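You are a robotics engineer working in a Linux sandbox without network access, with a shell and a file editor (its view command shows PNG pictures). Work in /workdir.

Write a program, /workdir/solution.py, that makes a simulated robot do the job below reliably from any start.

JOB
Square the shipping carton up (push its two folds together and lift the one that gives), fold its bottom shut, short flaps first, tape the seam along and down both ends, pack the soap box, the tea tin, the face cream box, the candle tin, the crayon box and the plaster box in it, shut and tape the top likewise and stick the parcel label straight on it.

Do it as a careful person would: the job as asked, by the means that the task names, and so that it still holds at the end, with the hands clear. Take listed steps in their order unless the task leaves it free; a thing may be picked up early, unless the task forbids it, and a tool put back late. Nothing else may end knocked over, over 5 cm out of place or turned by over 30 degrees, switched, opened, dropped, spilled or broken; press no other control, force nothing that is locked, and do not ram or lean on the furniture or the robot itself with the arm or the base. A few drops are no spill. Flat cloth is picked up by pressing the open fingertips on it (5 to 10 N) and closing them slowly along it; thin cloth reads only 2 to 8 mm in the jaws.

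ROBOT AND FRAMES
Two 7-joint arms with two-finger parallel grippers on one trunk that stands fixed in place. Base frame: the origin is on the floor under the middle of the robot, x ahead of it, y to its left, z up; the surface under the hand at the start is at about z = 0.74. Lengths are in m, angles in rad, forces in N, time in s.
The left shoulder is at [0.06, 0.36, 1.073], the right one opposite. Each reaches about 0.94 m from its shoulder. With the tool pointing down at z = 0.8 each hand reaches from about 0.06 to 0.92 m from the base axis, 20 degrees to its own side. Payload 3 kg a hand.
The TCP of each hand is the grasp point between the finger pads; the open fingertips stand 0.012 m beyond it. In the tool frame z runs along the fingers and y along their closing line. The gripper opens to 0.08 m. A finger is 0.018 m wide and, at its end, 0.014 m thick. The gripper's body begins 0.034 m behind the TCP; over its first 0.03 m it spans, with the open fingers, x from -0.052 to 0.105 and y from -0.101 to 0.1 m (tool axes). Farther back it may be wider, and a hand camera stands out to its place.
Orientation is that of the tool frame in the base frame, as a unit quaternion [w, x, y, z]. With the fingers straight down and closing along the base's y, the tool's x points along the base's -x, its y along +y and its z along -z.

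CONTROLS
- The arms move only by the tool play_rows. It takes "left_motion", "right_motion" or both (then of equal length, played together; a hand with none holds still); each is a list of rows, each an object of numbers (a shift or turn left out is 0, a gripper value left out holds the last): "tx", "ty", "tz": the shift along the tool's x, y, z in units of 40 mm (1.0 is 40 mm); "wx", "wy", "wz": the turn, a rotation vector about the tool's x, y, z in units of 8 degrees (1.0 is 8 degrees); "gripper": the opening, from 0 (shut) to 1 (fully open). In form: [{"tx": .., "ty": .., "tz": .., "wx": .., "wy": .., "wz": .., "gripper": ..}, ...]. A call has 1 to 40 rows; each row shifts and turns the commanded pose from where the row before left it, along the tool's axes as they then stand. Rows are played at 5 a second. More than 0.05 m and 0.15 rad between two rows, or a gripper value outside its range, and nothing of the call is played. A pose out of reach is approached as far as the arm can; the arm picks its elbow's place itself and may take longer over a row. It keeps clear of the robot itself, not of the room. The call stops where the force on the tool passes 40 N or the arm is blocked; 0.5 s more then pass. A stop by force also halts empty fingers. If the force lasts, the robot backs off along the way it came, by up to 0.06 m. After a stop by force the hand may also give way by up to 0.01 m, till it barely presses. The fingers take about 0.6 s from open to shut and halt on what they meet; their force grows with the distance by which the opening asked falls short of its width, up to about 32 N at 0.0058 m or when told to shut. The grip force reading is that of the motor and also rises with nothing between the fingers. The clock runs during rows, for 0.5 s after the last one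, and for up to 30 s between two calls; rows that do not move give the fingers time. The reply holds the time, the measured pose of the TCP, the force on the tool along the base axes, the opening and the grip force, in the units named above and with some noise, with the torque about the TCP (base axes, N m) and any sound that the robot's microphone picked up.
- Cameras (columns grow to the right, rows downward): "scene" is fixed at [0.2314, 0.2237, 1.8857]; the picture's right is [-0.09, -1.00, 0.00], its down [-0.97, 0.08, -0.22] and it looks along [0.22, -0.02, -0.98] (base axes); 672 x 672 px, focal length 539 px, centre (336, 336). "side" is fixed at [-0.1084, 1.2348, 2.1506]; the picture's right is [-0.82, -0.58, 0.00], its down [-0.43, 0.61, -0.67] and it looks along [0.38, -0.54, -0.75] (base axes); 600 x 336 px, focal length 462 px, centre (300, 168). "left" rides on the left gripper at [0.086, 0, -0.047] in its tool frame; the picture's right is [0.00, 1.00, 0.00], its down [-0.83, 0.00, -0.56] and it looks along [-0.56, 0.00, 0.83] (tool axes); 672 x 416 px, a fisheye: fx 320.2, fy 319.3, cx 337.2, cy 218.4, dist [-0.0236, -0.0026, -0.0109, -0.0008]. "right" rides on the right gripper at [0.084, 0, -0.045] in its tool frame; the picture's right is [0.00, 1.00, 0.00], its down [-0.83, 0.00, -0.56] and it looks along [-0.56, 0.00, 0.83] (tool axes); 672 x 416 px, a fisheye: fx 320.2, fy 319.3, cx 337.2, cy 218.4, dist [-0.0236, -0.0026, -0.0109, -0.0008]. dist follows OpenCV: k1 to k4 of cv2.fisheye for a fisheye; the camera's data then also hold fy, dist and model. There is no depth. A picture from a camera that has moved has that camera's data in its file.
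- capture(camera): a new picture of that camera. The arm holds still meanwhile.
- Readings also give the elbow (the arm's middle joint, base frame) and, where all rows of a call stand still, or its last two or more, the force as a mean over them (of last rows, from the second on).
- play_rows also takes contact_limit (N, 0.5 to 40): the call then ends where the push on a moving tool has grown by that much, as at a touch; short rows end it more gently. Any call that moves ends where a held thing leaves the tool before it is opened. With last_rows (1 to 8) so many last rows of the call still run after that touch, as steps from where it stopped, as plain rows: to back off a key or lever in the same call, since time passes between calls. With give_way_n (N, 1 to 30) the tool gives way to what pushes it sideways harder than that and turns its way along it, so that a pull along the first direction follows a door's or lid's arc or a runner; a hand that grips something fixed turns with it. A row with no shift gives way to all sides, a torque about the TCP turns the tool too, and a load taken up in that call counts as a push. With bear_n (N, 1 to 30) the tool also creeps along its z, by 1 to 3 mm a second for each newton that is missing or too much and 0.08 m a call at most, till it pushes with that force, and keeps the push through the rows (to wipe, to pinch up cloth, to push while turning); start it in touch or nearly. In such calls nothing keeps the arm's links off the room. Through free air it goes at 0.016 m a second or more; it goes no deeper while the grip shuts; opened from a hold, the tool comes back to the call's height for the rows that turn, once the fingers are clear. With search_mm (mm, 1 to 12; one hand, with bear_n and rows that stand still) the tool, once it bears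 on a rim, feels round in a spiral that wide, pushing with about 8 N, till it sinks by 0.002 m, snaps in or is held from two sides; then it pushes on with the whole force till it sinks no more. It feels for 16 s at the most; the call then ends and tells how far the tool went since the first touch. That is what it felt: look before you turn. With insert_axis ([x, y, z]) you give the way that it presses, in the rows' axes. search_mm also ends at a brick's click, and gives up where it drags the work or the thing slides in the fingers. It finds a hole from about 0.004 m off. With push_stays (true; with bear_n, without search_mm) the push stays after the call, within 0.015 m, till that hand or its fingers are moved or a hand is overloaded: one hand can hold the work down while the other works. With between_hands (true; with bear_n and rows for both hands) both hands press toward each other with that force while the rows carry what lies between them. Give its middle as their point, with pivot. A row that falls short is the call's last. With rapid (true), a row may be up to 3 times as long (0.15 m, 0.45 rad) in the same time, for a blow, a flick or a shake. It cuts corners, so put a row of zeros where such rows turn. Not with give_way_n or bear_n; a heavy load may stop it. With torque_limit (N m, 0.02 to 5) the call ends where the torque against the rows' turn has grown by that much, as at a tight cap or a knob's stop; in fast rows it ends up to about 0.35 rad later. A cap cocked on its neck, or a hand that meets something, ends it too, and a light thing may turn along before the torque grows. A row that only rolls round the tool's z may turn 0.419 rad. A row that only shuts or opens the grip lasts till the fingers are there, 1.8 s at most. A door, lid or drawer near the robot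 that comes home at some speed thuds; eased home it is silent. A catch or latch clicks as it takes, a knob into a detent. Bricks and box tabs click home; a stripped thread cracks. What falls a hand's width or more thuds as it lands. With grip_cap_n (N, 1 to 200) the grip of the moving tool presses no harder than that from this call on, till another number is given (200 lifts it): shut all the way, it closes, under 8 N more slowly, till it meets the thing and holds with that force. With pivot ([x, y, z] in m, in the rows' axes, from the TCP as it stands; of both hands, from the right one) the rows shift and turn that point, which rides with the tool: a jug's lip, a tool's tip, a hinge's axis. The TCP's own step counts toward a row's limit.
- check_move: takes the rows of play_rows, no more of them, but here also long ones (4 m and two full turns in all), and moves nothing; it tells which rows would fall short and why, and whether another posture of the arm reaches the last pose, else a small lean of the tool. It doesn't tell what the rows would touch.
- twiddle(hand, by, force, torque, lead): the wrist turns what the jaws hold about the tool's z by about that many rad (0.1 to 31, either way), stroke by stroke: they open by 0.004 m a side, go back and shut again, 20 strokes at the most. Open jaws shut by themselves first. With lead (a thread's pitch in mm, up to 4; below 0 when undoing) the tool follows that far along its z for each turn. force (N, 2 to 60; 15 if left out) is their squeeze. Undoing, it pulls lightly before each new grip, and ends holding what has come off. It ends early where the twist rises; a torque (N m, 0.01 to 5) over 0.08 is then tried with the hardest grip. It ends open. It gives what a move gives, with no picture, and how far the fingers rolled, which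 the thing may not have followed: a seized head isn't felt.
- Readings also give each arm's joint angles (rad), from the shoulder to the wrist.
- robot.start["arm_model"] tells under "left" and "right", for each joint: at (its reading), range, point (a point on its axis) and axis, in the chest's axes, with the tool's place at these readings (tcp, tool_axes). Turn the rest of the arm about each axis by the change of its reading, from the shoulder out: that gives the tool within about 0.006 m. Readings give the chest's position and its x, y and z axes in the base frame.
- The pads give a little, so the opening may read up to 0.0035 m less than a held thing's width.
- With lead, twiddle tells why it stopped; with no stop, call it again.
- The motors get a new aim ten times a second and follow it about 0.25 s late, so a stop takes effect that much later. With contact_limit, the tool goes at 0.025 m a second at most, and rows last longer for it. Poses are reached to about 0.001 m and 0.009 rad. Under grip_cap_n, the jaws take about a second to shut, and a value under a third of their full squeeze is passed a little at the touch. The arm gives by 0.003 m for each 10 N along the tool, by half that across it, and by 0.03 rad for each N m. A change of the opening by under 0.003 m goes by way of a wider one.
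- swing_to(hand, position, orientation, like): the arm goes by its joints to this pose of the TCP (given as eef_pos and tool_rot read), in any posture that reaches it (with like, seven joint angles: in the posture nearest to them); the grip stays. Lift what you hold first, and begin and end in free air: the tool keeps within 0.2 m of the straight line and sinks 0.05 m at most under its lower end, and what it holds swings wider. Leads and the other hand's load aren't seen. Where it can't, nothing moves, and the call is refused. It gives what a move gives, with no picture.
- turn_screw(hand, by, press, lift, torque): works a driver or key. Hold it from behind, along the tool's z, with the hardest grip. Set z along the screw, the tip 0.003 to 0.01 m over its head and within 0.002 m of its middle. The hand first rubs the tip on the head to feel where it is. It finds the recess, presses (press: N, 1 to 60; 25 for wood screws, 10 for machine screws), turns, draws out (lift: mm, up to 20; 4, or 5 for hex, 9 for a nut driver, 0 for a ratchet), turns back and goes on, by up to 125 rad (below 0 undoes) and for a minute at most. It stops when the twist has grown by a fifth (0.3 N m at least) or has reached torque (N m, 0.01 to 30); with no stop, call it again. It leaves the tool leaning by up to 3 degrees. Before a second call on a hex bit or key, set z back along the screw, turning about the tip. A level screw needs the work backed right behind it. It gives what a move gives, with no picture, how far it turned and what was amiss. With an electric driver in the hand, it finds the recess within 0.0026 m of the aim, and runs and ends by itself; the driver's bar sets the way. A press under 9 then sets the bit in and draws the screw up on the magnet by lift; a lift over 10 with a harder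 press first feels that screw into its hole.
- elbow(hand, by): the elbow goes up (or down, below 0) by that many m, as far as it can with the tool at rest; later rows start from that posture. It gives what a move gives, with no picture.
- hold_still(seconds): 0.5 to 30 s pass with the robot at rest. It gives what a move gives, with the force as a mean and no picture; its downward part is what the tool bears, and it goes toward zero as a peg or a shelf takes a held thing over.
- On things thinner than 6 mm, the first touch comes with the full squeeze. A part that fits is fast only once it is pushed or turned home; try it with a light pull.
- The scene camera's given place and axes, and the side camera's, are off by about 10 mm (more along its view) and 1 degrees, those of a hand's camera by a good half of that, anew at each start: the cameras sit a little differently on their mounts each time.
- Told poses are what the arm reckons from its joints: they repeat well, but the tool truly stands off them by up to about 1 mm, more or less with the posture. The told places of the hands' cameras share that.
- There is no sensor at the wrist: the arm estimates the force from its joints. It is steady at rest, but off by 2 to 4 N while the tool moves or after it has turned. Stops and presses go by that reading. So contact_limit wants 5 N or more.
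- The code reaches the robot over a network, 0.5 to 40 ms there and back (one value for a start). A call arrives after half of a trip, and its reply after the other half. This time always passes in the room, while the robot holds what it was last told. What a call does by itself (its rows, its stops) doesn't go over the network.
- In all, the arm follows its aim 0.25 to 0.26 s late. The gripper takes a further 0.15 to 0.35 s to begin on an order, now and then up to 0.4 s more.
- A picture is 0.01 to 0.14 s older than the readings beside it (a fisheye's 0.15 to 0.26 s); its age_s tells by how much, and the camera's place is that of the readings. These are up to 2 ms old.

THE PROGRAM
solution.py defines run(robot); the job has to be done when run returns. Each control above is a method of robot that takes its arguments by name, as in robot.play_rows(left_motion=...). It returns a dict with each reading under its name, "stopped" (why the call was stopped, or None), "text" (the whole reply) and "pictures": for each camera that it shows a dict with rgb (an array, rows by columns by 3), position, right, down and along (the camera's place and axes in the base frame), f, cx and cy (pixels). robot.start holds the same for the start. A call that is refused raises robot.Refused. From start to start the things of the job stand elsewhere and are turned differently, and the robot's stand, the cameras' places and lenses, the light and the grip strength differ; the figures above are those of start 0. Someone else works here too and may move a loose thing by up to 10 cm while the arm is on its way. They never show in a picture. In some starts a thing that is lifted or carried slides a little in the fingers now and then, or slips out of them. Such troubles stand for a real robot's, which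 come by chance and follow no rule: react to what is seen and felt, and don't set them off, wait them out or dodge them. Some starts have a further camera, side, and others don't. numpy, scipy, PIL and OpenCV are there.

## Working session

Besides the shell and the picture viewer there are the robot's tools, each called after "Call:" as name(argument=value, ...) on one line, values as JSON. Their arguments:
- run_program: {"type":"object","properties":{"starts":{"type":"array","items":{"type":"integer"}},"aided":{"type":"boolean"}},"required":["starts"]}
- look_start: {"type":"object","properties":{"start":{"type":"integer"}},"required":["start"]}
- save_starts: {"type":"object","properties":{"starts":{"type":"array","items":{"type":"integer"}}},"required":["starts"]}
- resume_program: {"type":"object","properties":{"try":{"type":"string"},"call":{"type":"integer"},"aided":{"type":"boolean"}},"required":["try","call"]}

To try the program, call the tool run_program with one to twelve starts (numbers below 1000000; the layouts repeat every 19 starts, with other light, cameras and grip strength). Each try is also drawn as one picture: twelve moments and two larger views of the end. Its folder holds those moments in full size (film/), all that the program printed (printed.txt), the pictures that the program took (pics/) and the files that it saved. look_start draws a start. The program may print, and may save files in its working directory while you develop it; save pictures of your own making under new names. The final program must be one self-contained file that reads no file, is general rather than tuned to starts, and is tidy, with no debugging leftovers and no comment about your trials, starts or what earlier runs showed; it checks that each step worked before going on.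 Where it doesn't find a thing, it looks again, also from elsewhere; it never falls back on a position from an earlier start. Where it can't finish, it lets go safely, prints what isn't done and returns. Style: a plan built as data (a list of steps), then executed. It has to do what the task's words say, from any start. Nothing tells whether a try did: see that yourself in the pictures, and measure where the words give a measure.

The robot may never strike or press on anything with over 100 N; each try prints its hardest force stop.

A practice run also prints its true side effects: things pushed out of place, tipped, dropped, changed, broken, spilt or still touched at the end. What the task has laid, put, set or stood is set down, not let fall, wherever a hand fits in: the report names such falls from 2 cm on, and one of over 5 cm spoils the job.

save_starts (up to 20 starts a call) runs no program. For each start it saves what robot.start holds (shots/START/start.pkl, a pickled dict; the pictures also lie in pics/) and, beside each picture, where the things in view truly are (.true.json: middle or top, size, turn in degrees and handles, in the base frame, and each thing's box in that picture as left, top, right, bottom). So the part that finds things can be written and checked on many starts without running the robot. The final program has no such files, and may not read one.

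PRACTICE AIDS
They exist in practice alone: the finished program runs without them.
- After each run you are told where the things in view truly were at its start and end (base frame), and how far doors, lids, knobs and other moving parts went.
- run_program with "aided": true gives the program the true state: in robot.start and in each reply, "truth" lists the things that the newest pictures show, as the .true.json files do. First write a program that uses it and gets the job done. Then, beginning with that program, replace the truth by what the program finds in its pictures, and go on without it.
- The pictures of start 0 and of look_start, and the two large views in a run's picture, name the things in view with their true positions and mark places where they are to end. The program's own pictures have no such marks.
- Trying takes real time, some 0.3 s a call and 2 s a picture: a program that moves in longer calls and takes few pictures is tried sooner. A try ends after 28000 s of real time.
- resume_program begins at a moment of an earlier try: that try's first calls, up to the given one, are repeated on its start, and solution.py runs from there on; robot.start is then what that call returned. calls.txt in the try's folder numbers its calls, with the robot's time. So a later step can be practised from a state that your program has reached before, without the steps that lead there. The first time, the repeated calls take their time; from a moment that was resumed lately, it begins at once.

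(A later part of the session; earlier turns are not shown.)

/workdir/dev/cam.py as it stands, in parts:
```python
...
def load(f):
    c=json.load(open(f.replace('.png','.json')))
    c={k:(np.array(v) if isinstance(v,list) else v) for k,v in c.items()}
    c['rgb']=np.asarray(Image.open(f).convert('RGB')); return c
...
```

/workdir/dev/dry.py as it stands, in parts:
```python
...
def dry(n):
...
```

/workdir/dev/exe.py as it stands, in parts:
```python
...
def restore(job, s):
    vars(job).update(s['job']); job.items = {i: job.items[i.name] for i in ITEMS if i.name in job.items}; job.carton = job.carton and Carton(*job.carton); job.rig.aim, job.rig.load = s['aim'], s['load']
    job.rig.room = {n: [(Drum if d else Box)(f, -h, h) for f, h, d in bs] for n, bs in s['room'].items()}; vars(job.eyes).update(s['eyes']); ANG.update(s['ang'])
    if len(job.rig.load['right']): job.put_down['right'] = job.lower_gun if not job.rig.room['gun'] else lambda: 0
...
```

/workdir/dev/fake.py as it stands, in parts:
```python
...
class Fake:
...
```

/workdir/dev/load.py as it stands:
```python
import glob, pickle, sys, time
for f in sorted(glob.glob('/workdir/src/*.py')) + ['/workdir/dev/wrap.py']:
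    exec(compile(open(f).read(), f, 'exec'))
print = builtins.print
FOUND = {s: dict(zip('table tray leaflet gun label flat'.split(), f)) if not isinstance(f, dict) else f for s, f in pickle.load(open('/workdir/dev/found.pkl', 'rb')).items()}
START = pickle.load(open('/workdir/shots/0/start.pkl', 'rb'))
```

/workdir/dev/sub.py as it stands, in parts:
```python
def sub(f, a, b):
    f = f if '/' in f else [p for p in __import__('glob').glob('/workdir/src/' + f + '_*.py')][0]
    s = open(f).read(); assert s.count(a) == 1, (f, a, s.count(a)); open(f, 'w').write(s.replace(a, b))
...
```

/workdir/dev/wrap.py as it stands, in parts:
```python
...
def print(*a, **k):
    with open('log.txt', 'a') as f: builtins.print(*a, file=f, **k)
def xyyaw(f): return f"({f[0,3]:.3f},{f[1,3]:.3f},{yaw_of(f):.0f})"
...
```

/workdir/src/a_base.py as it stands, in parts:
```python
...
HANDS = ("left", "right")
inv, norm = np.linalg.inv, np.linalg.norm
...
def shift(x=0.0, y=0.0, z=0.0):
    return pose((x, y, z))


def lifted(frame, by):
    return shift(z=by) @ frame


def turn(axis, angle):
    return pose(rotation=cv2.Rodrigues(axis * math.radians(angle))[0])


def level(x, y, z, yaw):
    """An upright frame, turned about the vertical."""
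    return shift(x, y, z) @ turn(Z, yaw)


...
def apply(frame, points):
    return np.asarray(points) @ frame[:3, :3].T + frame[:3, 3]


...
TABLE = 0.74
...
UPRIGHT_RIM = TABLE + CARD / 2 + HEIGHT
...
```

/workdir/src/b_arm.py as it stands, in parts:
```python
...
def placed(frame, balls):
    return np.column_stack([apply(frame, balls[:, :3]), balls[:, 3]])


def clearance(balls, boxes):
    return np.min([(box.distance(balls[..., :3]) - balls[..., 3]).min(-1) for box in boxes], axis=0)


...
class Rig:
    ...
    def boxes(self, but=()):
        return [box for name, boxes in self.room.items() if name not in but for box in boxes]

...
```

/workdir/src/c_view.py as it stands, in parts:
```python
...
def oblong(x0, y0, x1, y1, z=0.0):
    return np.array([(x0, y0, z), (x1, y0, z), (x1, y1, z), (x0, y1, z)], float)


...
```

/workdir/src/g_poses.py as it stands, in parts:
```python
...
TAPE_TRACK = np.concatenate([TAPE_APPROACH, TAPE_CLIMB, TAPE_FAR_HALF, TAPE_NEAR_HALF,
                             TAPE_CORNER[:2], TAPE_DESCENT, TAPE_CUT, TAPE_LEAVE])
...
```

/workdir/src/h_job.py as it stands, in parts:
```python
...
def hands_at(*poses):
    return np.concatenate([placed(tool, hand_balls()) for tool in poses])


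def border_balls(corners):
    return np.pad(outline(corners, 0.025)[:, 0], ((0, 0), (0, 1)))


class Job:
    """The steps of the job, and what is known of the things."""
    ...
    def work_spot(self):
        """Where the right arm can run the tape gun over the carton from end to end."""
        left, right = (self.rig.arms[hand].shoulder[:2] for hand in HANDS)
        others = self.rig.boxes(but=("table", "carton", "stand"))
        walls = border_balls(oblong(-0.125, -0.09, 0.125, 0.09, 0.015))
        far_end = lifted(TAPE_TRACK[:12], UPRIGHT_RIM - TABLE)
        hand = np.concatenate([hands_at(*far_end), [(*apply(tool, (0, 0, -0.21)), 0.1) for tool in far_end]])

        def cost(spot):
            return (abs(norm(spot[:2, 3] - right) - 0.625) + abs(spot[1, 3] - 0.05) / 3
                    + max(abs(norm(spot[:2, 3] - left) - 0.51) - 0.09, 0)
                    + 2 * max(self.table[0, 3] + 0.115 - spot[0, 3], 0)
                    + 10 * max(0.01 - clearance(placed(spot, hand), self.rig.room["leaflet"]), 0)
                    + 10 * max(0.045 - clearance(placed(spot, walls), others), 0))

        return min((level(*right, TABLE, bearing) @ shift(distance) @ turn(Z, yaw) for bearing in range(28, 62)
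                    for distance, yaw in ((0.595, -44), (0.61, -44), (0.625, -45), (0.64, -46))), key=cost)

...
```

```bash
cd /workdir; cat dev/wrap.py dev/aid.py dev/exe.py; cat dev/lg dev/res dev/dryall dev/sub.py
```

```text
# ============================================================ dev only
import builtins, pickle, time, traceback, base64, zlib
np.set_printoptions(suppress=True, linewidth=200, precision=4)
def print(*a, **k):
    with open('log.txt', 'a') as f: builtins.print(*a, file=f, **k)
def xyyaw(f): return f"({f[0,3]:.3f},{f[1,3]:.3f},{yaw_of(f):.0f})"
class Spy:
    """logs every call"""
    def __init__(self, robot, n=0):
        self._r, self.start, self.Refused = robot, robot.start, robot.Refused
        self.truth = {e['name']: e for e in robot.start.get('truth') or []}; self.last = robot.start; self.n = n; self.shots = 0; self.was = {}
    def state(self, r):
        T = {n.replace('shipping carton', 'C'): e for n, e in self.truth.items()}; new = {}
        for n, e in sorted(T.items()):
            if 'now' in e and n not in ('C back wall', 'C right wall'): new[''.join(w[0] for w in n.split()[1:])] = (vec(e['now']), 1.5)
        if 'C' in T: new['C'] = (vec(*vec(*T['C']['centre']) * 1000, T['C']['yaw'], T['C']['tilt']), 1.5)
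        for n, e in T.items():
            if n[0] != 'C' and 'centre' in e:
                p = vec(*e.get('handles', [e['centre']])[0]); held = False
                for h in HANDS:
                    w, x, y, z = r[h + '_tool_rot']; R = Rotation.from_quat([x, y, z, w]).inv(); d = R.apply(p - r[h + '_eef_pos'])
                    if norm(d) < .075 and r[h + '_gripper_force'] > 12: new[n[:6] + '@' + h[0]] = (np.r_[d * 1000, R.apply(vec(*e['centre']) - r[h + '_eef_pos'])[1:] * 1000 if 'gun' in n else []], 2.5); held = True
                if not held: new[n[:6]] = (vec(*p * 1000, e['yaw'], e['tilt']), 2.5)
        out = []
        for k, (v, tol) in new.items():
            if k not in self.was and '@' not in k and k != 'C': self.was[k] = v
            elif k not in self.was or np.abs(self.was[k] - v).max() > tol: self.was[k] = v; out.append(k.replace(' ', '') + '=' + ','.join(f'{x:.0f}' for x in v))
        return ' '.join(out)
    def __getattr__(self, name):
        def call(**kw):
            r = getattr(self._r, name)(**kw); self.n += 1
            if r.get('truth'): self.truth = {e['name']: e for e in r['truth']}
            if name == 'capture': self.shots += 1; return r
            self.last = r
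            hs = [h for h in HANDS if h + '_motion' in kw or kw.get('hand') == h] or HANDS
            rows = max([len(v) for k, v in kw.items() if k.endswith('_motion')] or [0])
            f = lambda v, n: ','.join(f'{x:.{n}f}' for x in v)
            print(f"  #{self.n} {name[:4]}{rows or ''} t={r['t']:.1f}", *[f"{h[0].upper()}({f(r[h + '_eef_pos'], 3)}) F({f(r[h + '_force'], 0)}) o{r[h + '_opening'] * 1000:.1f}{' M%.1f' % r[h + '_torque'][1] if .02 < r[h + '_opening'] < .029 else ''}" for h in hs], '|', self.state(r),
                  *[l for l in r['text'].split('\n') if l.startswith('heard')], ('STOP ' + r['stopped'][:110]) if r['stopped'] else '')
            return r
        return call
def room_from(table, tray, leaflet, gun, label):
    return {"table": [Box(table, (0, 0.6, -0.1), (0.8, -TABLE_WIDTH, 0))], **furniture(table), "tray": tray_boxes(tray), "leaflet": leaflet_boxes(leaflet), "gun": gun_boxes(gun), "feeder": feeder_boxes(label)}

# ---- truth in place of sight
SPY = None; JOB = None; SHOTS = []; USE = globals().get('USE', ())
def body_points(wall, ang):
    """name -> (centre, pivot) in the frame with the bottom's rim up"""
    c = Carton(pose(), 90 - wall, [ang.get(n + ' bottom flap', 0) for n in ('left', 'right', 'front', 'back')], [ang.get(n + ' top flap', 0) for n in ('left', 'right', 'front', 'back')])
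    names = [f'{s} {p}' for s in ('left', 'right', 'front', 'back') for p in ('wall', 'bottom flap', 'top flap')]
    return c, {n: (apply(f, (0, 0, l / 2)), f[:3, 3]) for n, (f, h, l) in zip(names, c.panels())}
ANG = {}
def true_carton(truth, guess=None, raw=False):
    T = {(n[16:] or 'front wall'): e for n, e in truth.items() if n.startswith('shipping carton') and 'inside' not in n}
    for n, e in T.items():
        if 'now' in e: ANG['wall' if 'wall' in n else n] = 180 - e['now'] if n == 'back wall' else e['now']
    c, P = body_points(ANG.get('wall', 90), ANG); a, b = [], []
    for n, e in T.items():
        a.append(P[n][0]); b.append(e['centre'])
        if 'flap' in n: a.append(P[n][1]); b.append(e['pivot'])
    a, b = np.array(a), np.array(b); R, rms = Rotation.align_vectors(b - b.mean(0), a - a.mean(0))
    c = c._replace(frame=pose(b.mean(0) - R.apply(a.mean(0)), R.as_matrix()))
    if c.frame[2, 2] < -.7 and not raw:
        c = Carton(c.frame @ shift(z=-HEIGHT) @ turn(Y, 180), -c.skew, [c.lower[k] for k in (1, 0, 2, 3)], [c.upper[k] for k in (1, 0, 2, 3)])
    return c
def true_flat(T):
    c = T.get('shipping carton inside')
    if 'shipping carton' in T: C = vec(*T['shipping carton']['centre'][:2]); yaw = T['shipping carton']['yaw']
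    elif c: yaw = c['yaw']; C = vec(*c['top'][:2]) + vec(-sin(yaw), cos(yaw)) * 0.0445
    else:
        k = true_carton(T); yaw = yaw_of(k.frame); C = apply(list(k.panels())[6][0], (0, 0, HEIGHT / 2))[:2]
    if 'shipping carton back wall' in T:
        e = vec(*T['shipping carton back wall']['pivot'][:2]) - C; yaw = math.degrees(math.atan2(e[1], e[0]))
    return level(*C, TABLE, yaw)
def true_gun(T):
    e = T['blue tape gun']; return level(*e['handles'][0][:2], GUN_HEIGHT, e['yaw'])
def true_label(T):
    e = T['parcel label']; return level(*e['centre'], wrap(e['yaw'] + 90, 180))
def true_items(T):
    return {i: level(*T[i.name]['centre'][:2], T[i.name]['foot_top_z'][0], T[i.name]['yaw']) for i in ITEMS if i.name in T}
def show_carton(c): return f"{xyyaw(c.frame if abs(c.frame[2, 0]) < .7 else c.frame @ turn(Z, -90))} sk {c.skew:.0f} {np.int32(np.round(c.upper))}"
def record(kind, views, *args):
    SHOTS.append(dict(kind=kind, step=STEP, views=[(v.hand, v.number, v.frame, v.balls) for v in views], wood=JOB.eyes.wood, args=[tuple(a) if isinstance(a, tuple) else a for a in args], truth=dict(SPY.truth), ang=dict(ANG)))
    pickle.dump(SHOTS, open('shots.pkl', 'wb'))
_view_init = View.__init__
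def _init(self, picture, hand, balls):
    _view_init(self, picture, hand, balls); self.number, self.balls = SPY.shots if SPY else 0, balls
View.__init__ = _init
REAL = {n: globals().get(n) for n in ('find_carton', 'find_flat', 'find_gun', 'find_label', 'find_item', 'handle_share', 'untaped', 'share_inside', 'fit_item')}
def find_carton(views, guess, *more):
    seen = REAL['find_carton'](views, guess, *more)
    try:
        c = true_carton(SPY.truth)
        if np.trace(c.frame[:3, :2].T @ guess.frame[:3, :2]) < 0: c = Carton(c.frame @ turn(Z, 180), c.skew, *[[a[k] for k in (1, 0, 3, 2)] for a in c[2:4]])
    except Exception: c = None
    record('carton', views, guess, c or seen or guess, *more)
    if seen is None: print('CARTON NOT SEEN; guess', show_carton(guess), 'truth', c and show_carton(c))
    else: print('CARTON', show_carton(seen), 'moved', (apart(seen.frame, guess.frame) * vec(1000, 1)).round(), *(['err', ((seen.frame - c.frame)[:2, 3] * 1000).round(), round(apart(seen.frame, c.frame)[1]), round(seen.skew - c.skew), round(np.abs(np.subtract(seen.upper, c.upper)).max())] if c else []))
    return seen
def compare(kind, true, views, *a, **k):
    try: f = true(SPY.truth)
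    except Exception: f = None
    seen = REAL['find_' + kind](*a, views, **k); record(kind, views, k, *a)
    print(kind.upper(), *[i.name[:4] for i in a], seen is not None and xyyaw(seen), *([] if f is None else ['truth', xyyaw(f)] if seen is None else ['err', ((seen - f)[:2, 3] * 1000).round(), round(wrap(yaw_of(seen) - yaw_of(f), 90))])); return seen
def find_flat(views, **k): return compare('flat', true_flat, views, **k)
def find_gun(views, **k): return compare('gun', true_gun, views, **k)
def find_label(views, z=FEEDER_TOP, **k): return compare('label', true_label, views, z=z, **k)
def find_item(item, views, **k): return compare('item', lambda T: true_items(T)[item], views, item, **k)
def handle_share(view):
    r = REAL['handle_share'](view); record('held', [view]); print(f'HANDLE {r:.2f}'); return r
def untaped(views, c):
    r = REAL['untaped'](views, c); record('tape', views, c); e = LENGTH / 2 + CARD
    f = lambda L: ''.join(str(int(np.clip(10 * tape_contrast(views, c, *s), 0, 9))) for s in L)
    print('TAPE', r, f([(-e, z, -X) for z in sweep(-.08, -.005, .005)]), f([(x, CARD / 2, Z) for x in sweep(-.11, .11, .02)]), f([(e, z, X) for z in sweep(-.005, -.08, .005)])); return r
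def share_inside(item, views, c):
    r = REAL['share_inside'](item, views, c); record('inside', views, item, c); print(f'INSIDE {r:.2f}'); return r
def fit_item(item, views, place, reach=0.01):
    r = REAL['fit_item'](item, views, place, reach)
    if reach > .01: record('fingers', views, item, place); print(f'FINGERS {apart(r[0], place)[0] * 1000:.0f} q{r[1]:.2f}')
    return r
_way = Rig.way
def _logged_way(self, hand, *a):
    w = _way(self, hand, *a)
    if w.strain > .08 or w.swings: print(f'WAY {hand} {w.strain:.2f} swings {len(w.swings)}', *([w.trail[0].round(1), w.trail[-1].round(1)] if w.swings else []))
    return w
Rig.way = _logged_way

def state_of(job):
    d = {k: tuple(v) if isinstance(v, Carton) else v for k, v in vars(job).items() if k not in ('rig', 'eyes', 'put_down', 'otherwise', 'taken')}
    d['items'] = {i.name: p for i, p in job.items.items()}
    return dict(job=d, aim=job.rig.aim, load=job.rig.load, joints={h: job.rig.joints(h) for h in HANDS}, opening={h: job.rig.opening(h) for h in HANDS}, room={n: [(b.frame, b.half, isinstance(b, Drum)) for b in bs] for n, bs in job.rig.room.items()}, eyes={k: v for k, v in vars(job.eyes).items() if k in ('mounts', 'wood')}, ang=ANG)
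def restore(job, s):
    vars(job).update(s['job']); job.items = {i: job.items[i.name] for i in ITEMS if i.name in job.items}; job.carton = job.carton and Carton(*job.carton); job.rig.aim, job.rig.load = s['aim'], s['load']
    job.rig.room = {n: [(Drum if d else Box)(f, -h, h) for f, h, d in bs] for n, bs in s['room'].items()}; vars(job.eyes).update(s['eyes']); ANG.update(s['ang'])
    if len(job.rig.load['right']): job.put_down['right'] = job.lower_gun if not job.rig.room['gun'] else lambda: 0
def run(robot):
    global SPY, JOB
    SPY = Spy(robot); JOB = job = Job(SPY); states = {}; first = 0
    if 'RESUME' in globals():
        first, SPY.n, s = pickle.loads(zlib.decompress(base64.b64decode(RESUME))); restore(job, pickle.loads(s))
    def wrapped(k, step):
        def action(job, *a):
            global STEP; STEP = k
            states.setdefault(k, (k, SPY.n, pickle.dumps(state_of(job)))); pickle.dump(states, open('states.pkl', 'wb'))
            print(f'== {k} {step.title} (call {SPY.n}, cpu {time.process_time():.0f}, {time.strftime("%H:%M")})')
            try: step.action(job, *a)
            except (Trouble, robot.Refused) as e:
                where = '>'.join(f'{f.name}:{f.lineno}' for f in traceback.extract_tb(e.__traceback__)[1:3]); print('TROUBLE', where); builtins.print(f'trouble {k} #{SPY.n} {where} {str(e)[:70]}')
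                SPY.capture(camera='scene'); raise
        return step._replace(action=action)
    try: left = execute(job, [wrapped(*ks) for ks in enumerate(PLAN)][:globals().get('LAST', 99) + 1], first)
    except Exception: print(traceback.format_exc()); builtins.print('CRASH', traceback.format_exc()[-300:]); return
    builtins.print('flaws', job.flaws, 'left', len(left))
#!/bin/bash
# lg run_glob first last : compact log of steps
for d in /workdir/runs/$1*; do echo "--- $(basename $d)"; awk -v a=${2:-0} -v b=${3:-99} '/^== /{k=$2} k>=a&&k<=b' $d/log.txt | grep -v '^ *[~^]*$' | grep -v "${4:-hold t=}" | sed -e 's/\([^0-9]\)0\.\([0-9]\)/\1.\2/g; s/ bw=[0-9]*//; s/ rw=[0-9]*//; s/, /,/g; s/ (the readings.*//; s/  */ /g' | cut -c1-200; done
#!/bin/bash
# res run_dir first_step last_step [extra parts] -> solution.py for resume_program
cd /workdir; d=$1; k=$2; last=$3; shift 3
python3 - <<P
import pickle, zlib, base64
e = pickle.load(open('runs/$d/states.pkl', 'rb'))[$k]
open('/tmp/resume.py', 'w').write(f"RESUME = {base64.b64encode(zlib.compress(pickle.dumps(e)))!r}\nLAST = $last\n"); print('call', e[1])
P
./build dev/wrap.py dev/aid.py dev/exe.py /tmp/resume.py "$@"
#!/bin/bash
export OMP_NUM_THREADS=1; cd /workdir; A=(); B=(); k=0
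for s in "$@"; do if [ $((k%2)) = 0 ]; then A+=($s); else B+=($s); fi; k=$((k+1)); done
python3 dev/dry.py ${A[@]} > /tmp/w/o1 2>&1 & python3 dev/dry.py ${B[@]} > /tmp/w/o2 2>&1; wait; cat /tmp/w/o1 /tmp/w/o2 | cut -c1-200
def sub(f, a, b):
    f = f if '/' in f else [p for p in __import__('glob').glob('/workdir/src/' + f + '_*.py')][0]
    s = open(f).read(); assert s.count(a) == 1, (f, a, s.count(a)); open(f, 'w').write(s.replace(a, b))
def span(f, a, b, new):
    """replace from the start of a up to (not including) b"""
    f = f if '/' in f else [p for p in __import__('glob').glob('/workdir/src/' + f + '_*.py')][0]
    s = open(f).read(); assert s.count(a) == 1, (f, a, s.count(a)); i = s.index(a); j = s.index(b, i + 1) if b else len(s); open(f, 'w').write(s[:i] + new + s[j:])
```

```bash
cd /workdir; python3 - <<'E'
exec(open('dev/sub.py').read())
sub('h', "(0, 0, -0.21)), 0.1) for tool", "(0, 0, -0.21)), 0.075) for tool")
E
time dev/dryall 0 1 9 18
```

```text
0 1 make room round the flat carton t=17 swings=1 cpu=1.4 {'r rack': (-0.018, 3, 193)}  (0.457,0.248,-95)
0 10 tape the bottom's seam and near end t=17 swings=0 cpu=2.2 {'arms': (-0.067, 'r7-6', 487, 480), 'l miss': (-0.01, '', 500), 'l stand': (-0.034, 3, 500)}  (0.365,0.168,16)
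0 11 put the tape gun back t=14 swings=0 cpu=0.2 {'arms': (-0.044, 'r7-4', 506, 453)}  (0.365,0.168,16)
0 30 tape the top's seam and near end t=27 swings=2 cpu=2.0 {'l miss': (-0.025, '', 500)}  (0.365,0.168,16)
0 32 check the top's tape t=22 swings=4 cpu=0.6 {'l miss': (-0.025, '', 516, 100, 93)}  (0.365,0.168,16)
0 total t=672 swings=31 calls=426 edge 0.25 work (0.365,0.168,16)
9 total t=597 swings=19 calls=377 edge 0.3 work (0.393,0.133,12)
1 10 tape the bottom's seam and near end t=23 swings=1 cpu=2.1 {'arms': (-0.003, 'l4-7', 500), 'l stand': (-0.01, 2, 500)}  (0.366,0.150,15)
1 total t=640 swings=29 calls=410 edge 0.25 work (0.366,0.150,15)
18 1 make room round the flat carton t=30 swings=3 cpu=10.3 {'arms': (-0.017, 'r4-4', 193)}  (0.428,0.276,-75)
18 total t=614 swings=24 calls=388 edge 0.26 work (0.393,0.133,12)
real	1m42.544s
user	3m18.838s
sys	0m1.577s
```

```bash
cd /workdir; cat dev/dry.py | head -120
```

```text
"""dry.py [-v] starts: the plan on a kinematic robot, with things where they are expected"""
import sys, os; sys.path.insert(0, '/workdir/dev'); from fake import Fake
exec(open('/workdir/dev/load.py').read())
LAY = pickle.load(open('/workdir/dev/layouts.pkl', 'rb')); V = '-v' in sys.argv
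exec(open('/workdir/dev/exe.py').read()); ANG = {}
def layout(n):
    if n in FOUND: return FOUND[n]
    T = LAY[n]; k = T.get('labelled carton'); lf = T.get('carton leaflet')
    exec(open('/workdir/dev/aid.py').read().split('def show_carton')[0], globals())
    it = true_items(T); tray = level(*np.mean([p[:2, 3] for p in it.values()], 0), .745, yaw_of(it[SOAP]) - 4)
    return dict(table=shift(*TABLES[n], TABLE), tray=tray, leaflet=level(*LEAF[n]), gun=true_gun(T), label=true_label(T), flat=true_flat(T))
def dry(n):
    f = layout(n); T = LAY[n]; worst = {}; cur = [None]
    def watch(s, e):
        for h, err in e.items():
            b = job.rig.arms[h].balls(s.q[h][None], np.concatenate([hand_balls(s.op[h]), job.rig.load[h] * (1, 1, 1, .4 if h == 'left' or 'label' in cur[0] else 1)]))[0]
            o = HANDS[h == 'left']; ob = job.rig.arms[o].balls(s.q[o][None], np.concatenate([hand_balls(s.op[o]), job.rig.load[o]]))[0]
            vals = {h[0] + ' miss': .004 - np.max(err), 'arms': spacing(b, ob) - .005, **{h[0] + ' ' + k: clearance(b[12:], v) + (.003 if k == 'table' else 0 if k == 'items' else -.005) for k, v in job.rig.room.items() if v and k != 'carton' and not (k == 'tray' and 'pack' in cur[0]) and not (k == 'gun' and 'tape gun' in cur[0] and 'reach' not in cur[0]) and not (k == 'feeder' and 'label' in cur[0])}}
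            for k, v in vals.items():
                if v < worst.get(k, (0,))[0]:
                    own = job.rig.arms[h].owner + [7] * 99; tag = ''
                    if k == 'arms': i, j = np.unravel_index((norm(b[:, None, :3] - ob[:, :3], axis=-1) - b[:, None, 3] - ob[:, 3]).argmin(), (len(b), len(ob))); tag = f'{h[0]}{own[i]}-{own[j]}'
                    elif 'miss' not in k: tag = own[12 + np.min([x.distance(b[12:, :3]) - b[12:, 3] for x in job.rig.room[k[2:]]], 0).argmin()]
                    worst[k] = (round(float(v), 3), tag, *[fr.lineno for fr in traceback.extract_stack() if 'h_job' in fr.filename])
    r = Fake(n, watch); job = Job(r)
    job.eyes.take = lambda *h: job.rig.wait() or [0, 0]; job.eyes.calibrate = job.eyes.corrected = lambda v: v
    items = {i: level(*T[i.name]['centre'][:2], TRAY_FLOOR, 0 if i.round else T[i.name]['yaw']) for i in ITEMS}
    globals().update(TopView=lambda *a: 0, find_carton=lambda v, g, *o: g, handle_share=lambda *v: 1, untaped=lambda *a: [], share_inside=lambda *a: 1, fit_item=lambda i, v, p, r: (p, 1), find_item=lambda i, *a, **k: items[i],
                     **{'find_' + n: lambda *a, n=n, **k: f[n] if getattr(job, n) is None else getattr(job, n) for n in f})
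    globals()['find_label'] = lambda v, z=None, **k: f['label'] if z is None else job.over_label_place(z - job.over_label_place(0)[2, 3])
    job.rig.force = lambda h: vec(0, 10 * own_side(h), 20) * r.calls
    jaws = job.rig.jaws; way0 = job.rig.way
    def way(h, *a):
        w = way0(h, *a)
        if '-w' in sys.argv and (w.swings or w.strain > .03): print('    way', h, [fr.lineno for fr in traceback.extract_stack() if 'h_job' in fr.filename], f'strain {w.strain:.2f}', 'SWING' if w.swings else '', w.trail[0].round(2), w.trail[-1].round(2))
        return w
    job.rig.way = way
    def fake_jaws(h, o):
        if o == 0: o = .022 if 'take the tape' in cur[0] else step.arguments[0].size[1] if 'pack' in cur[0] else .003 if 'bring' in cur[0] else 0
        return jaws(h, o)
    job.rig.jaws = fake_jaws
    first, last = (int(os.environ.get(k, v)) for k, v in (('F', 0), ('L', 99)))
    for k, step in list(enumerate(PLAN))[first:last + 1]:
        if k == first and k: s, (r.q, r.op, r.aim) = pickle.load(open(f'/tmp/w/s{n}_{k}', 'rb')); restore(job, s); job.rig.wait()
        pickle.dump((state_of(job), (r.q, r.op, r.aim)), open(f'/tmp/w/s{n}_{k}', 'wb'))
        cur[0] = step.title; worst.clear(); t, sw, c = r.t, r.swings, time.process_time()
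        try: step.action(job, *step.arguments); msg = ''
        except Trouble as e: msg = 'TROUBLE ' + str(e) + ' @' + str([fr.lineno for fr in traceback.extract_tb(sys.exc_info()[2]) if 'h_job' in fr.filename])
        bad = {k: v for k, v in worst.items() if v[0] < -.002}
        if V or bad or msg: print(n, k, step.title, f't={r.t - t:.0f} swings={r.swings - sw} cpu={time.process_time() - c:.1f}', bad or '', msg, xyyaw(job.carton.frame if job.carton else job.flat))
        if msg: break
    print(n, f'total t={r.t:.0f} swings={r.swings} calls={r.calls}', 'edge', f['table'][0, 3].round(2), 'work', xyyaw(job.work_spot()), flush=True)
    return job
if __name__ == '__main__':
    for n in [int(a) for a in sys.argv[1:] if a[0] != '-']: job = dry(n)
```

```bash
cd /workdir; cat > /tmp/ws.py <<'E'
import sys; sys.argv=['x']; __name__='m'
exec(open('/workdir/dev/dry.py').read())
r = Fake(0, lambda *a: 0); job = Job(r)
s,_ = pickle.load(open('/tmp/w/s0_4','rb')); restore(job, s)
print(xyyaw(job.leaflet), xyyaw(job.tray), xyyaw(job.gun), xyyaw(job.label), xyyaw(job.table))
left, right = (job.rig.arms[hand].shoulder[:2] for hand in HANDS)
others = job.rig.boxes(but=("table", "carton", "stand"))
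walls = border_balls(oblong(-0.125, -0.09, 0.125, 0.09, 0.015))
far_end = lifted(TAPE_TRACK[:12], UPRIGHT_RIM - TABLE)
hand = hands_at(*far_end); wr=np.array([(*apply(tool, (0, 0, -0.21)), 0) for tool in far_end])
for bearing in range(44,62,2):
  for d,y in ((0.595, -44), (0.61, -44), (0.625, -45), (0.64, -46)):
    spot=level(*right, TABLE, bearing) @ shift(d) @ turn(Z, y)
    print(bearing,d,xyyaw(spot), 'L %.3f hand %.3f wrist %.3f walls %.3f'%(norm(spot[:2,3]-left), clearance(placed(spot,hand),job.rig.room['leaflet']), clearance(placed(spot,wr),job.rig.room['leaflet']), clearance(placed(spot,walls),others)))
E
python3 /tmp/ws.py
```

```text
(0.712,0.082,-12) (0.648,0.566,4) (0.380,-0.189,3) (0.478,-0.323,-17) (0.252,0.702,0)
44 0.595 (0.488,0.053,0) L 0.527 hand -0.104 wrist -0.009 walls 0.065
44 0.61 (0.499,0.064,0) L 0.529 hand -0.111 wrist -0.021 walls 0.064
44 0.625 (0.510,0.074,-1) L 0.533 hand -0.114 wrist -0.028 walls 0.057
44 0.64 (0.521,0.084,-2) L 0.536 hand -0.118 wrist -0.035 walls 0.050
46 0.595 (0.474,0.068,2) L 0.506 hand -0.087 wrist -0.016 walls 0.081
46 0.61 (0.484,0.079,2) L 0.509 hand -0.094 wrist -0.023 walls 0.080
46 0.625 (0.494,0.089,1) L 0.511 hand -0.102 wrist -0.029 walls 0.073
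46 0.64 (0.505,0.100,0) L 0.515 hand -0.110 wrist -0.034 walls 0.066
48 0.595 (0.458,0.082,4) L 0.485 hand -0.069 wrist -0.003 walls 0.097
48 0.61 (0.468,0.093,4) L 0.488 hand -0.076 wrist -0.010 walls 0.096
48 0.625 (0.478,0.104,3) L 0.490 hand -0.084 wrist -0.015 walls 0.090
48 0.64 (0.488,0.116,2) L 0.493 hand -0.091 wrist -0.020 walls 0.083
50 0.595 (0.443,0.096,6) L 0.465 hand -0.051 wrist 0.011 walls 0.114
50 0.61 (0.452,0.107,6) L 0.466 hand -0.057 wrist 0.004 walls 0.113
50 0.625 (0.462,0.119,5) L 0.469 hand -0.065 wrist -0.001 walls 0.107
50 0.64 (0.472,0.130,4) L 0.471 hand -0.072 wrist -0.006 walls 0.101
52 0.595 (0.427,0.109,8) L 0.444 hand -0.032 wrist 0.025 walls 0.130
52 0.61 (0.436,0.121,8) L 0.445 hand -0.038 wrist 0.019 walls 0.130
52 0.625 (0.445,0.132,7) L 0.447 hand -0.045 wrist 0.014 walls 0.125
52 0.64 (0.454,0.144,6) L 0.449 hand -0.052 wrist 0.010 walls 0.119
54 0.595 (0.410,0.121,10) L 0.423 hand -0.012 wrist 0.040 walls 0.146
54 0.61 (0.419,0.133,10) L 0.424 hand -0.018 wrist 0.035 walls 0.148
54 0.625 (0.428,0.146,9) L 0.425 hand -0.025 wrist 0.030 walls 0.143
54 0.64 (0.436,0.158,8) L 0.427 hand -0.031 wrist 0.026 walls 0.137
56 0.595 (0.393,0.133,12) L 0.403 hand 0.008 wrist 0.056 walls 0.163
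56 0.61 (0.401,0.146,12) L 0.403 hand 0.003 wrist 0.051 walls 0.167
56 0.625 (0.410,0.158,11) L 0.404 hand -0.003 wrist 0.047 walls 0.162
56 0.64 (0.418,0.170,10) L 0.405 hand -0.010 wrist 0.042 walls 0.157
58 0.595 (0.376,0.144,14) L 0.382 hand 0.029 wrist 0.072 walls 0.180
58 0.61 (0.383,0.157,14) L 0.382 hand 0.025 wrist 0.068 walls 0.183
58 0.625 (0.391,0.170,13) L 0.382 hand 0.018 wrist 0.064 walls 0.172
58 0.64 (0.399,0.183,12) L 0.383 hand 0.012 wrist 0.060 walls 0.162
60 0.595 (0.358,0.155,16) L 0.361 hand 0.051 wrist 0.089 walls 0.186
60 0.61 (0.365,0.168,16) L 0.360 hand 0.047 wrist 0.085 walls 0.172
60 0.625 (0.373,0.181,15) L 0.360 hand 0.041 wrist 0.081 walls 0.159
60 0.64 (0.380,0.194,14) L 0.360 hand 0.035 wrist 0.078 walls 0.147
```

```bash
cd /workdir; python3 - <<'E'
exec(open('dev/sub.py').read())
sub('h', "+ max(abs(norm(spot[:2, 3] - left) - 0.51) - 0.09, 0)", "+ np.interp(norm(spot[:2, 3] - left), (0.33, 0.38, 0.42, 0.6, 0.8), (0.8, 0.04, 0, 0, 0.2))")
E
time dev/dryall 0 1; ./build dev/wrap.py dev/aid.py dev/exe.py
```

```text
0 1 make room round the flat carton t=17 swings=1 cpu=1.3 {'r rack': (-0.018, 3, 193)}  (0.457,0.248,-95)
0 total t=671 swings=30 calls=431 edge 0.25 work (0.376,0.144,14)
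1 total t=612 swings=22 calls=393 edge 0.25 work (0.375,0.145,14)
2242 solution.py
real	0m48.782s
user	1m32.013s
sys	0m0.882s
```

Call:
run_program(starts=[2,4], aided=true)

```text
start 2: the program ran to its end; ended at 770 s after 482 calls; force stops 1, the hardest at 40 N; side effects: none; picture: runs/053_start2/film.png
truly, at the start (base frame, m): shipping carton middle [0.635, 0.01, 0.742], turned -85.0 degrees; soap box middle [0.483, 0.234, 0.758], turned 100.0 degrees; shipping carton inside top [0.591, 0.006, 0.828], turned -85.0 degrees; tea tin middle [0.471, 0.333, 0.765], turned 117.0 degrees; face cream box middle [0.46, 0.432, 0.765], turned 93.0 degrees; candle tin middle [0.568, 0.244, 0.761], turned 62.0 degrees; crayon box middle [0.557, 0.343, 0.754], turned 95.0 degrees; plaster box middle [0.545, 0.442, 0.757], turned 101.0 degrees; parcel label middle [0.625, -0.524, 0.815], turned -88.0 degrees; shipping carton front bottom flap middle [0.542, 0.001, 0.742], turned to 0.0 degrees (shut 90.0, open 0.0); shipping carton left bottom flap middle [0.542, 0.037, 0.749], turned to 0.0 degrees (shut 90.0, open 0.0); shipping carton back bottom flap middle [0.558, -0.168, 0.752], turned to 0.0 degrees (shut 90.0, open 0.0); picking tray middle [0.514, 0.338, 0.747], turned 97.0 degrees; shipping carton left wall middle [0.632, 0.045, 0.749], turned to 2.0 degrees (shut 90.0, open 0.0); shipping carton back wall middle [0.651, -0.159, 0.752], turned to 178.0 degrees (shut 90.0, open 0.0); shipping carton left top flap middle [0.722, 0.054, 0.749], turned to 0.0 degrees (shut 90.0, open 0.0)
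truly, at the end (base frame, m): shipping carton middle [0.617, 0.083, 0.792], turned 9.0 degrees; soap box middle [0.718, -0.021, 0.761], turned 98.0 degrees; shipping carton inside top [0.63, -0.002, 0.748], turned 9.0 degrees; tea tin middle [0.706, 0.07, 0.768], turned 125.0 degrees; face cream box middle [0.535, 0.026, 0.768], turned 97.0 degrees; candle tin middle [0.623, 0.031, 0.76], turned -5.0 degrees; crayon box middle [0.548, -0.054, 0.757], turned 98.0 degrees; plaster box middle [0.634, -0.043, 0.756], turned 98.0 degrees; parcel label middle [0.625, -0.524, 0.815], turned -88.0 degrees; shipping carton back top flap middle [0.649, -0.118, 0.874], turned to -44.0 degrees (shut 90.0, open 0.0); shipping carton front top flap middle [0.611, 0.125, 0.854], turned to -74.6 degrees (shut 90.0, open 0.0); shipping carton left top flap middle [0.479, -0.026, 0.868], turned to -47.3 degrees (shut 90.0, open 0.0); shipping carton back wall middle [0.644, -0.088, 0.792], turned to 90.7 degrees (shut 90.0, open 0.0); shipping carton left wall middle [0.51, -0.02, 0.792], turned to 89.3 degrees (shut 90.0, open 0.0); shipping carton right top flap middle [0.782, 0.021, 0.869], turned to -45.9 degrees (shut 90.0, open 0.0); shipping carton front bottom flap middle [0.623, 0.041, 0.742], turned to 90.0 degrees (shut 90.0, open 0.0)
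truly, parts that move: shipping carton front bottom flap turns from 90 (shut) to 0 (open) degrees: 0 at the start, -2.4 to 90.3 on the way, 90 at the end; shipping carton left bottom flap turns from 90 (shut) to 0 (open) degrees: 0 at the start, 0 to 125.7 on the way, 89.7 at the end; shipping carton back bottom flap turns from 90 (shut) to 0 (open) degrees: 0 at the start, -1.2 to 90.3 on the way, 90 at the end; shipping carton left wall turns from 90 (shut) to 0 (open) degrees: 2 at the start, 2 to 135 on the way, 89.3 at the end; shipping carton back wall turns from 90 (shut) to 0 (open) degrees: 178 at the start, 45 to 178 on the way, 90.7 at the end; shipping carton left top flap turns from 90 (shut) to 0 (open) degrees: 0 at the start, -90.5 to 0 on the way, -47.3 at the end; shipping carton front top flap turns from 90 (shut) to 0 (open) degrees: 0 at the start, -132.3 to 2 on the way, -74.6 at the end; shipping carton back top flap turns from 90 (shut) to 0 (open) degrees: 0 at the start, -86 to 0.7 on the way, -44 at the end
trouble 2 #35 square:1567>go:452 stopped in row 8 (left hand): the force on the tool passed its limit a
trouble 12 #156 check_tape:1868 no tape is seen on the seam and far end
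trouble 9 #199 start_tape:1809 the tape has not stuck to the carton
trouble 9 #222 start_tape:1809 the tape has not stuck to the carton
trouble 23 #462 gather:1705>bend:1693 the right arm finds no clear way
trouble 23 #469 gather:1705>bend:1693 the right arm finds no clear way
trouble 23 #475 gather:1705>bend:1693 the right arm finds no clear way
trouble 23 #481 gather:1705>bend:1693 the right arm finds no clear way
flaws ["tape the bottom's seam"] left 14

start 4: the program ran to its end; ended at 391 s after 234 calls; force stops 1, the hardest at 42 N; side effects: parcel back bottom is still touched; parcel front bottom is still touched; tape gun is still touched; picture: runs/053_start4/film.png
truly, at the start (base frame, m): shipping carton middle [0.602, 0.167, 0.742], turned -97.0 degrees; soap box middle [0.665, 0.49, 0.758], turned 11.0 degrees; shipping carton inside top [0.558, 0.173, 0.828], turned -97.0 degrees; tea tin middle [0.764, 0.504, 0.765], turned 28.0 degrees; face cream box middle [0.863, 0.518, 0.765], turned 4.0 degrees; candle tin middle [0.677, 0.405, 0.761], turned -27.0 degrees; crayon box middle [0.776, 0.419, 0.754], turned 6.0 degrees; plaster box middle [0.875, 0.433, 0.757], turned 12.0 degrees; parcel label middle [0.722, -0.429, 0.815], turned -79.0 degrees; shipping carton back wall middle [0.582, -0.001, 0.752], turned to 178.0 degrees (shut 90.0, open 0.0); shipping carton back bottom flap middle [0.488, 0.01, 0.752], turned to 0.0 degrees (shut 90.0, open 0.0); shipping carton right bottom flap middle [0.488, -0.025, 0.745], turned to -0.0 degrees (shut 90.0, open 0.0); shipping carton back top flap middle [0.675, -0.012, 0.752], turned to 0.0 degrees (shut 90.0, open 0.0); shipping carton front bottom flap middle [0.509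, 0.179, 0.742], turned to 0.0 degrees (shut 90.0, open 0.0); shipping carton left wall middle [0.606, 0.202, 0.749], turned to 2.0 degrees (shut 90.0, open 0.0); shipping carton front top flap middle [0.695, 0.156, 0.742], turned to 0.0 degrees (shut 90.0, open 0.0)
truly, at the end (base frame, m): shipping carton middle [0.597, 0.136, 0.876], turned -162.0 degrees; soap box middle [0.665, 0.49, 0.758], turned 11.0 degrees; shipping carton inside top [0.624, 0.053, 0.921], turned -162.0 degrees; tea tin middle [0.764, 0.504, 0.765], turned 28.0 degrees; face cream box middle [0.863, 0.518, 0.765], turned 4.0 degrees; candle tin middle [0.677, 0.405, 0.761], turned -27.0 degrees; crayon box middle [0.776, 0.419, 0.754], turned 6.0 degrees; plaster box middle [0.875, 0.433, 0.757], turned 12.0 degrees; parcel label middle [0.722, -0.429, 0.815], turned -79.0 degrees; shipping carton right bottom flap middle [0.551, 0.031, 0.923], turned to 89.9 degrees (shut 90.0, open 0.0); shipping carton front bottom flap middle [0.61, 0.095, 0.927], turned to 90.1 degrees (shut 90.0, open 0.0); shipping carton back bottom flap middle [0.643, 0.014, 0.927], turned to 90.0 degrees (shut 90.0, open 0.0); blue tape gun middle [0.661, -0.251, 0.858], turned 0.0 degrees; shipping carton right wall middle [0.511, 0.016, 0.876], turned to 92.0 degrees (shut 90.0, open 0.0); shipping carton back wall middle [0.657, -0.027, 0.876], turned to 88.0 degrees (shut 90.0, open 0.0); shipping carton left bottom flap middle [0.702, 0.077, 0.923], turned to 89.9 degrees (shut 90.0, open 0.0)
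truly, parts that move: shipping carton back wall turns from 90 (shut) to 0 (open) degrees: 178 at the start, 45 to 178 on the way, 88 at the end; shipping carton back bottom flap turns from 90 (shut) to 0 (open) degrees: 0 at the start, -1.4 to 90.3 on the way, 90 at the end; shipping carton right bottom flap turns from 90 (shut) to 0 (open) degrees: -0 at the start, -0 to 126.6 on the way, 89.9 at the end; shipping carton back top flap turns from 90 (shut) to 0 (open) degrees: 0 at the start, 0 to 1.3 on the way, 1.3 at the end; shipping carton front bottom flap turns from 90 (shut) to 0 (open) degrees: 0 at the start, -2.5 to 90.3 on the way, 90.1 at the end; shipping carton left wall turns from 90 (shut) to 0 (open) degrees: 2 at the start, 2 to 135 on the way, 92 at the end; shipping carton front top flap turns from 90 (shut) to 0 (open) degrees: 0 at the start, -12.2 to 0.1 on the way, -3.1 at the end; shipping carton left bottom flap turns from 90 (shut) to 0 (open) degrees: 0 at the start, 0 to 125.6 on the way, 89.9 at the end
trouble 12 #152 check_tape:1868 no tape is seen on the seam and near end and far end
trouble 9 #182 start_tape:1801>reach:477 the right arm finds no clear way
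trouble 9 #199 start_tape:1801>reach:477 the right arm finds no clear way
trouble 9 #216 start_tape:1801>reach:477 the right arm finds no clear way
trouble 9 #233 start_tape:1801>reach:477 the right arm finds no clear way
flaws [] left 28
```

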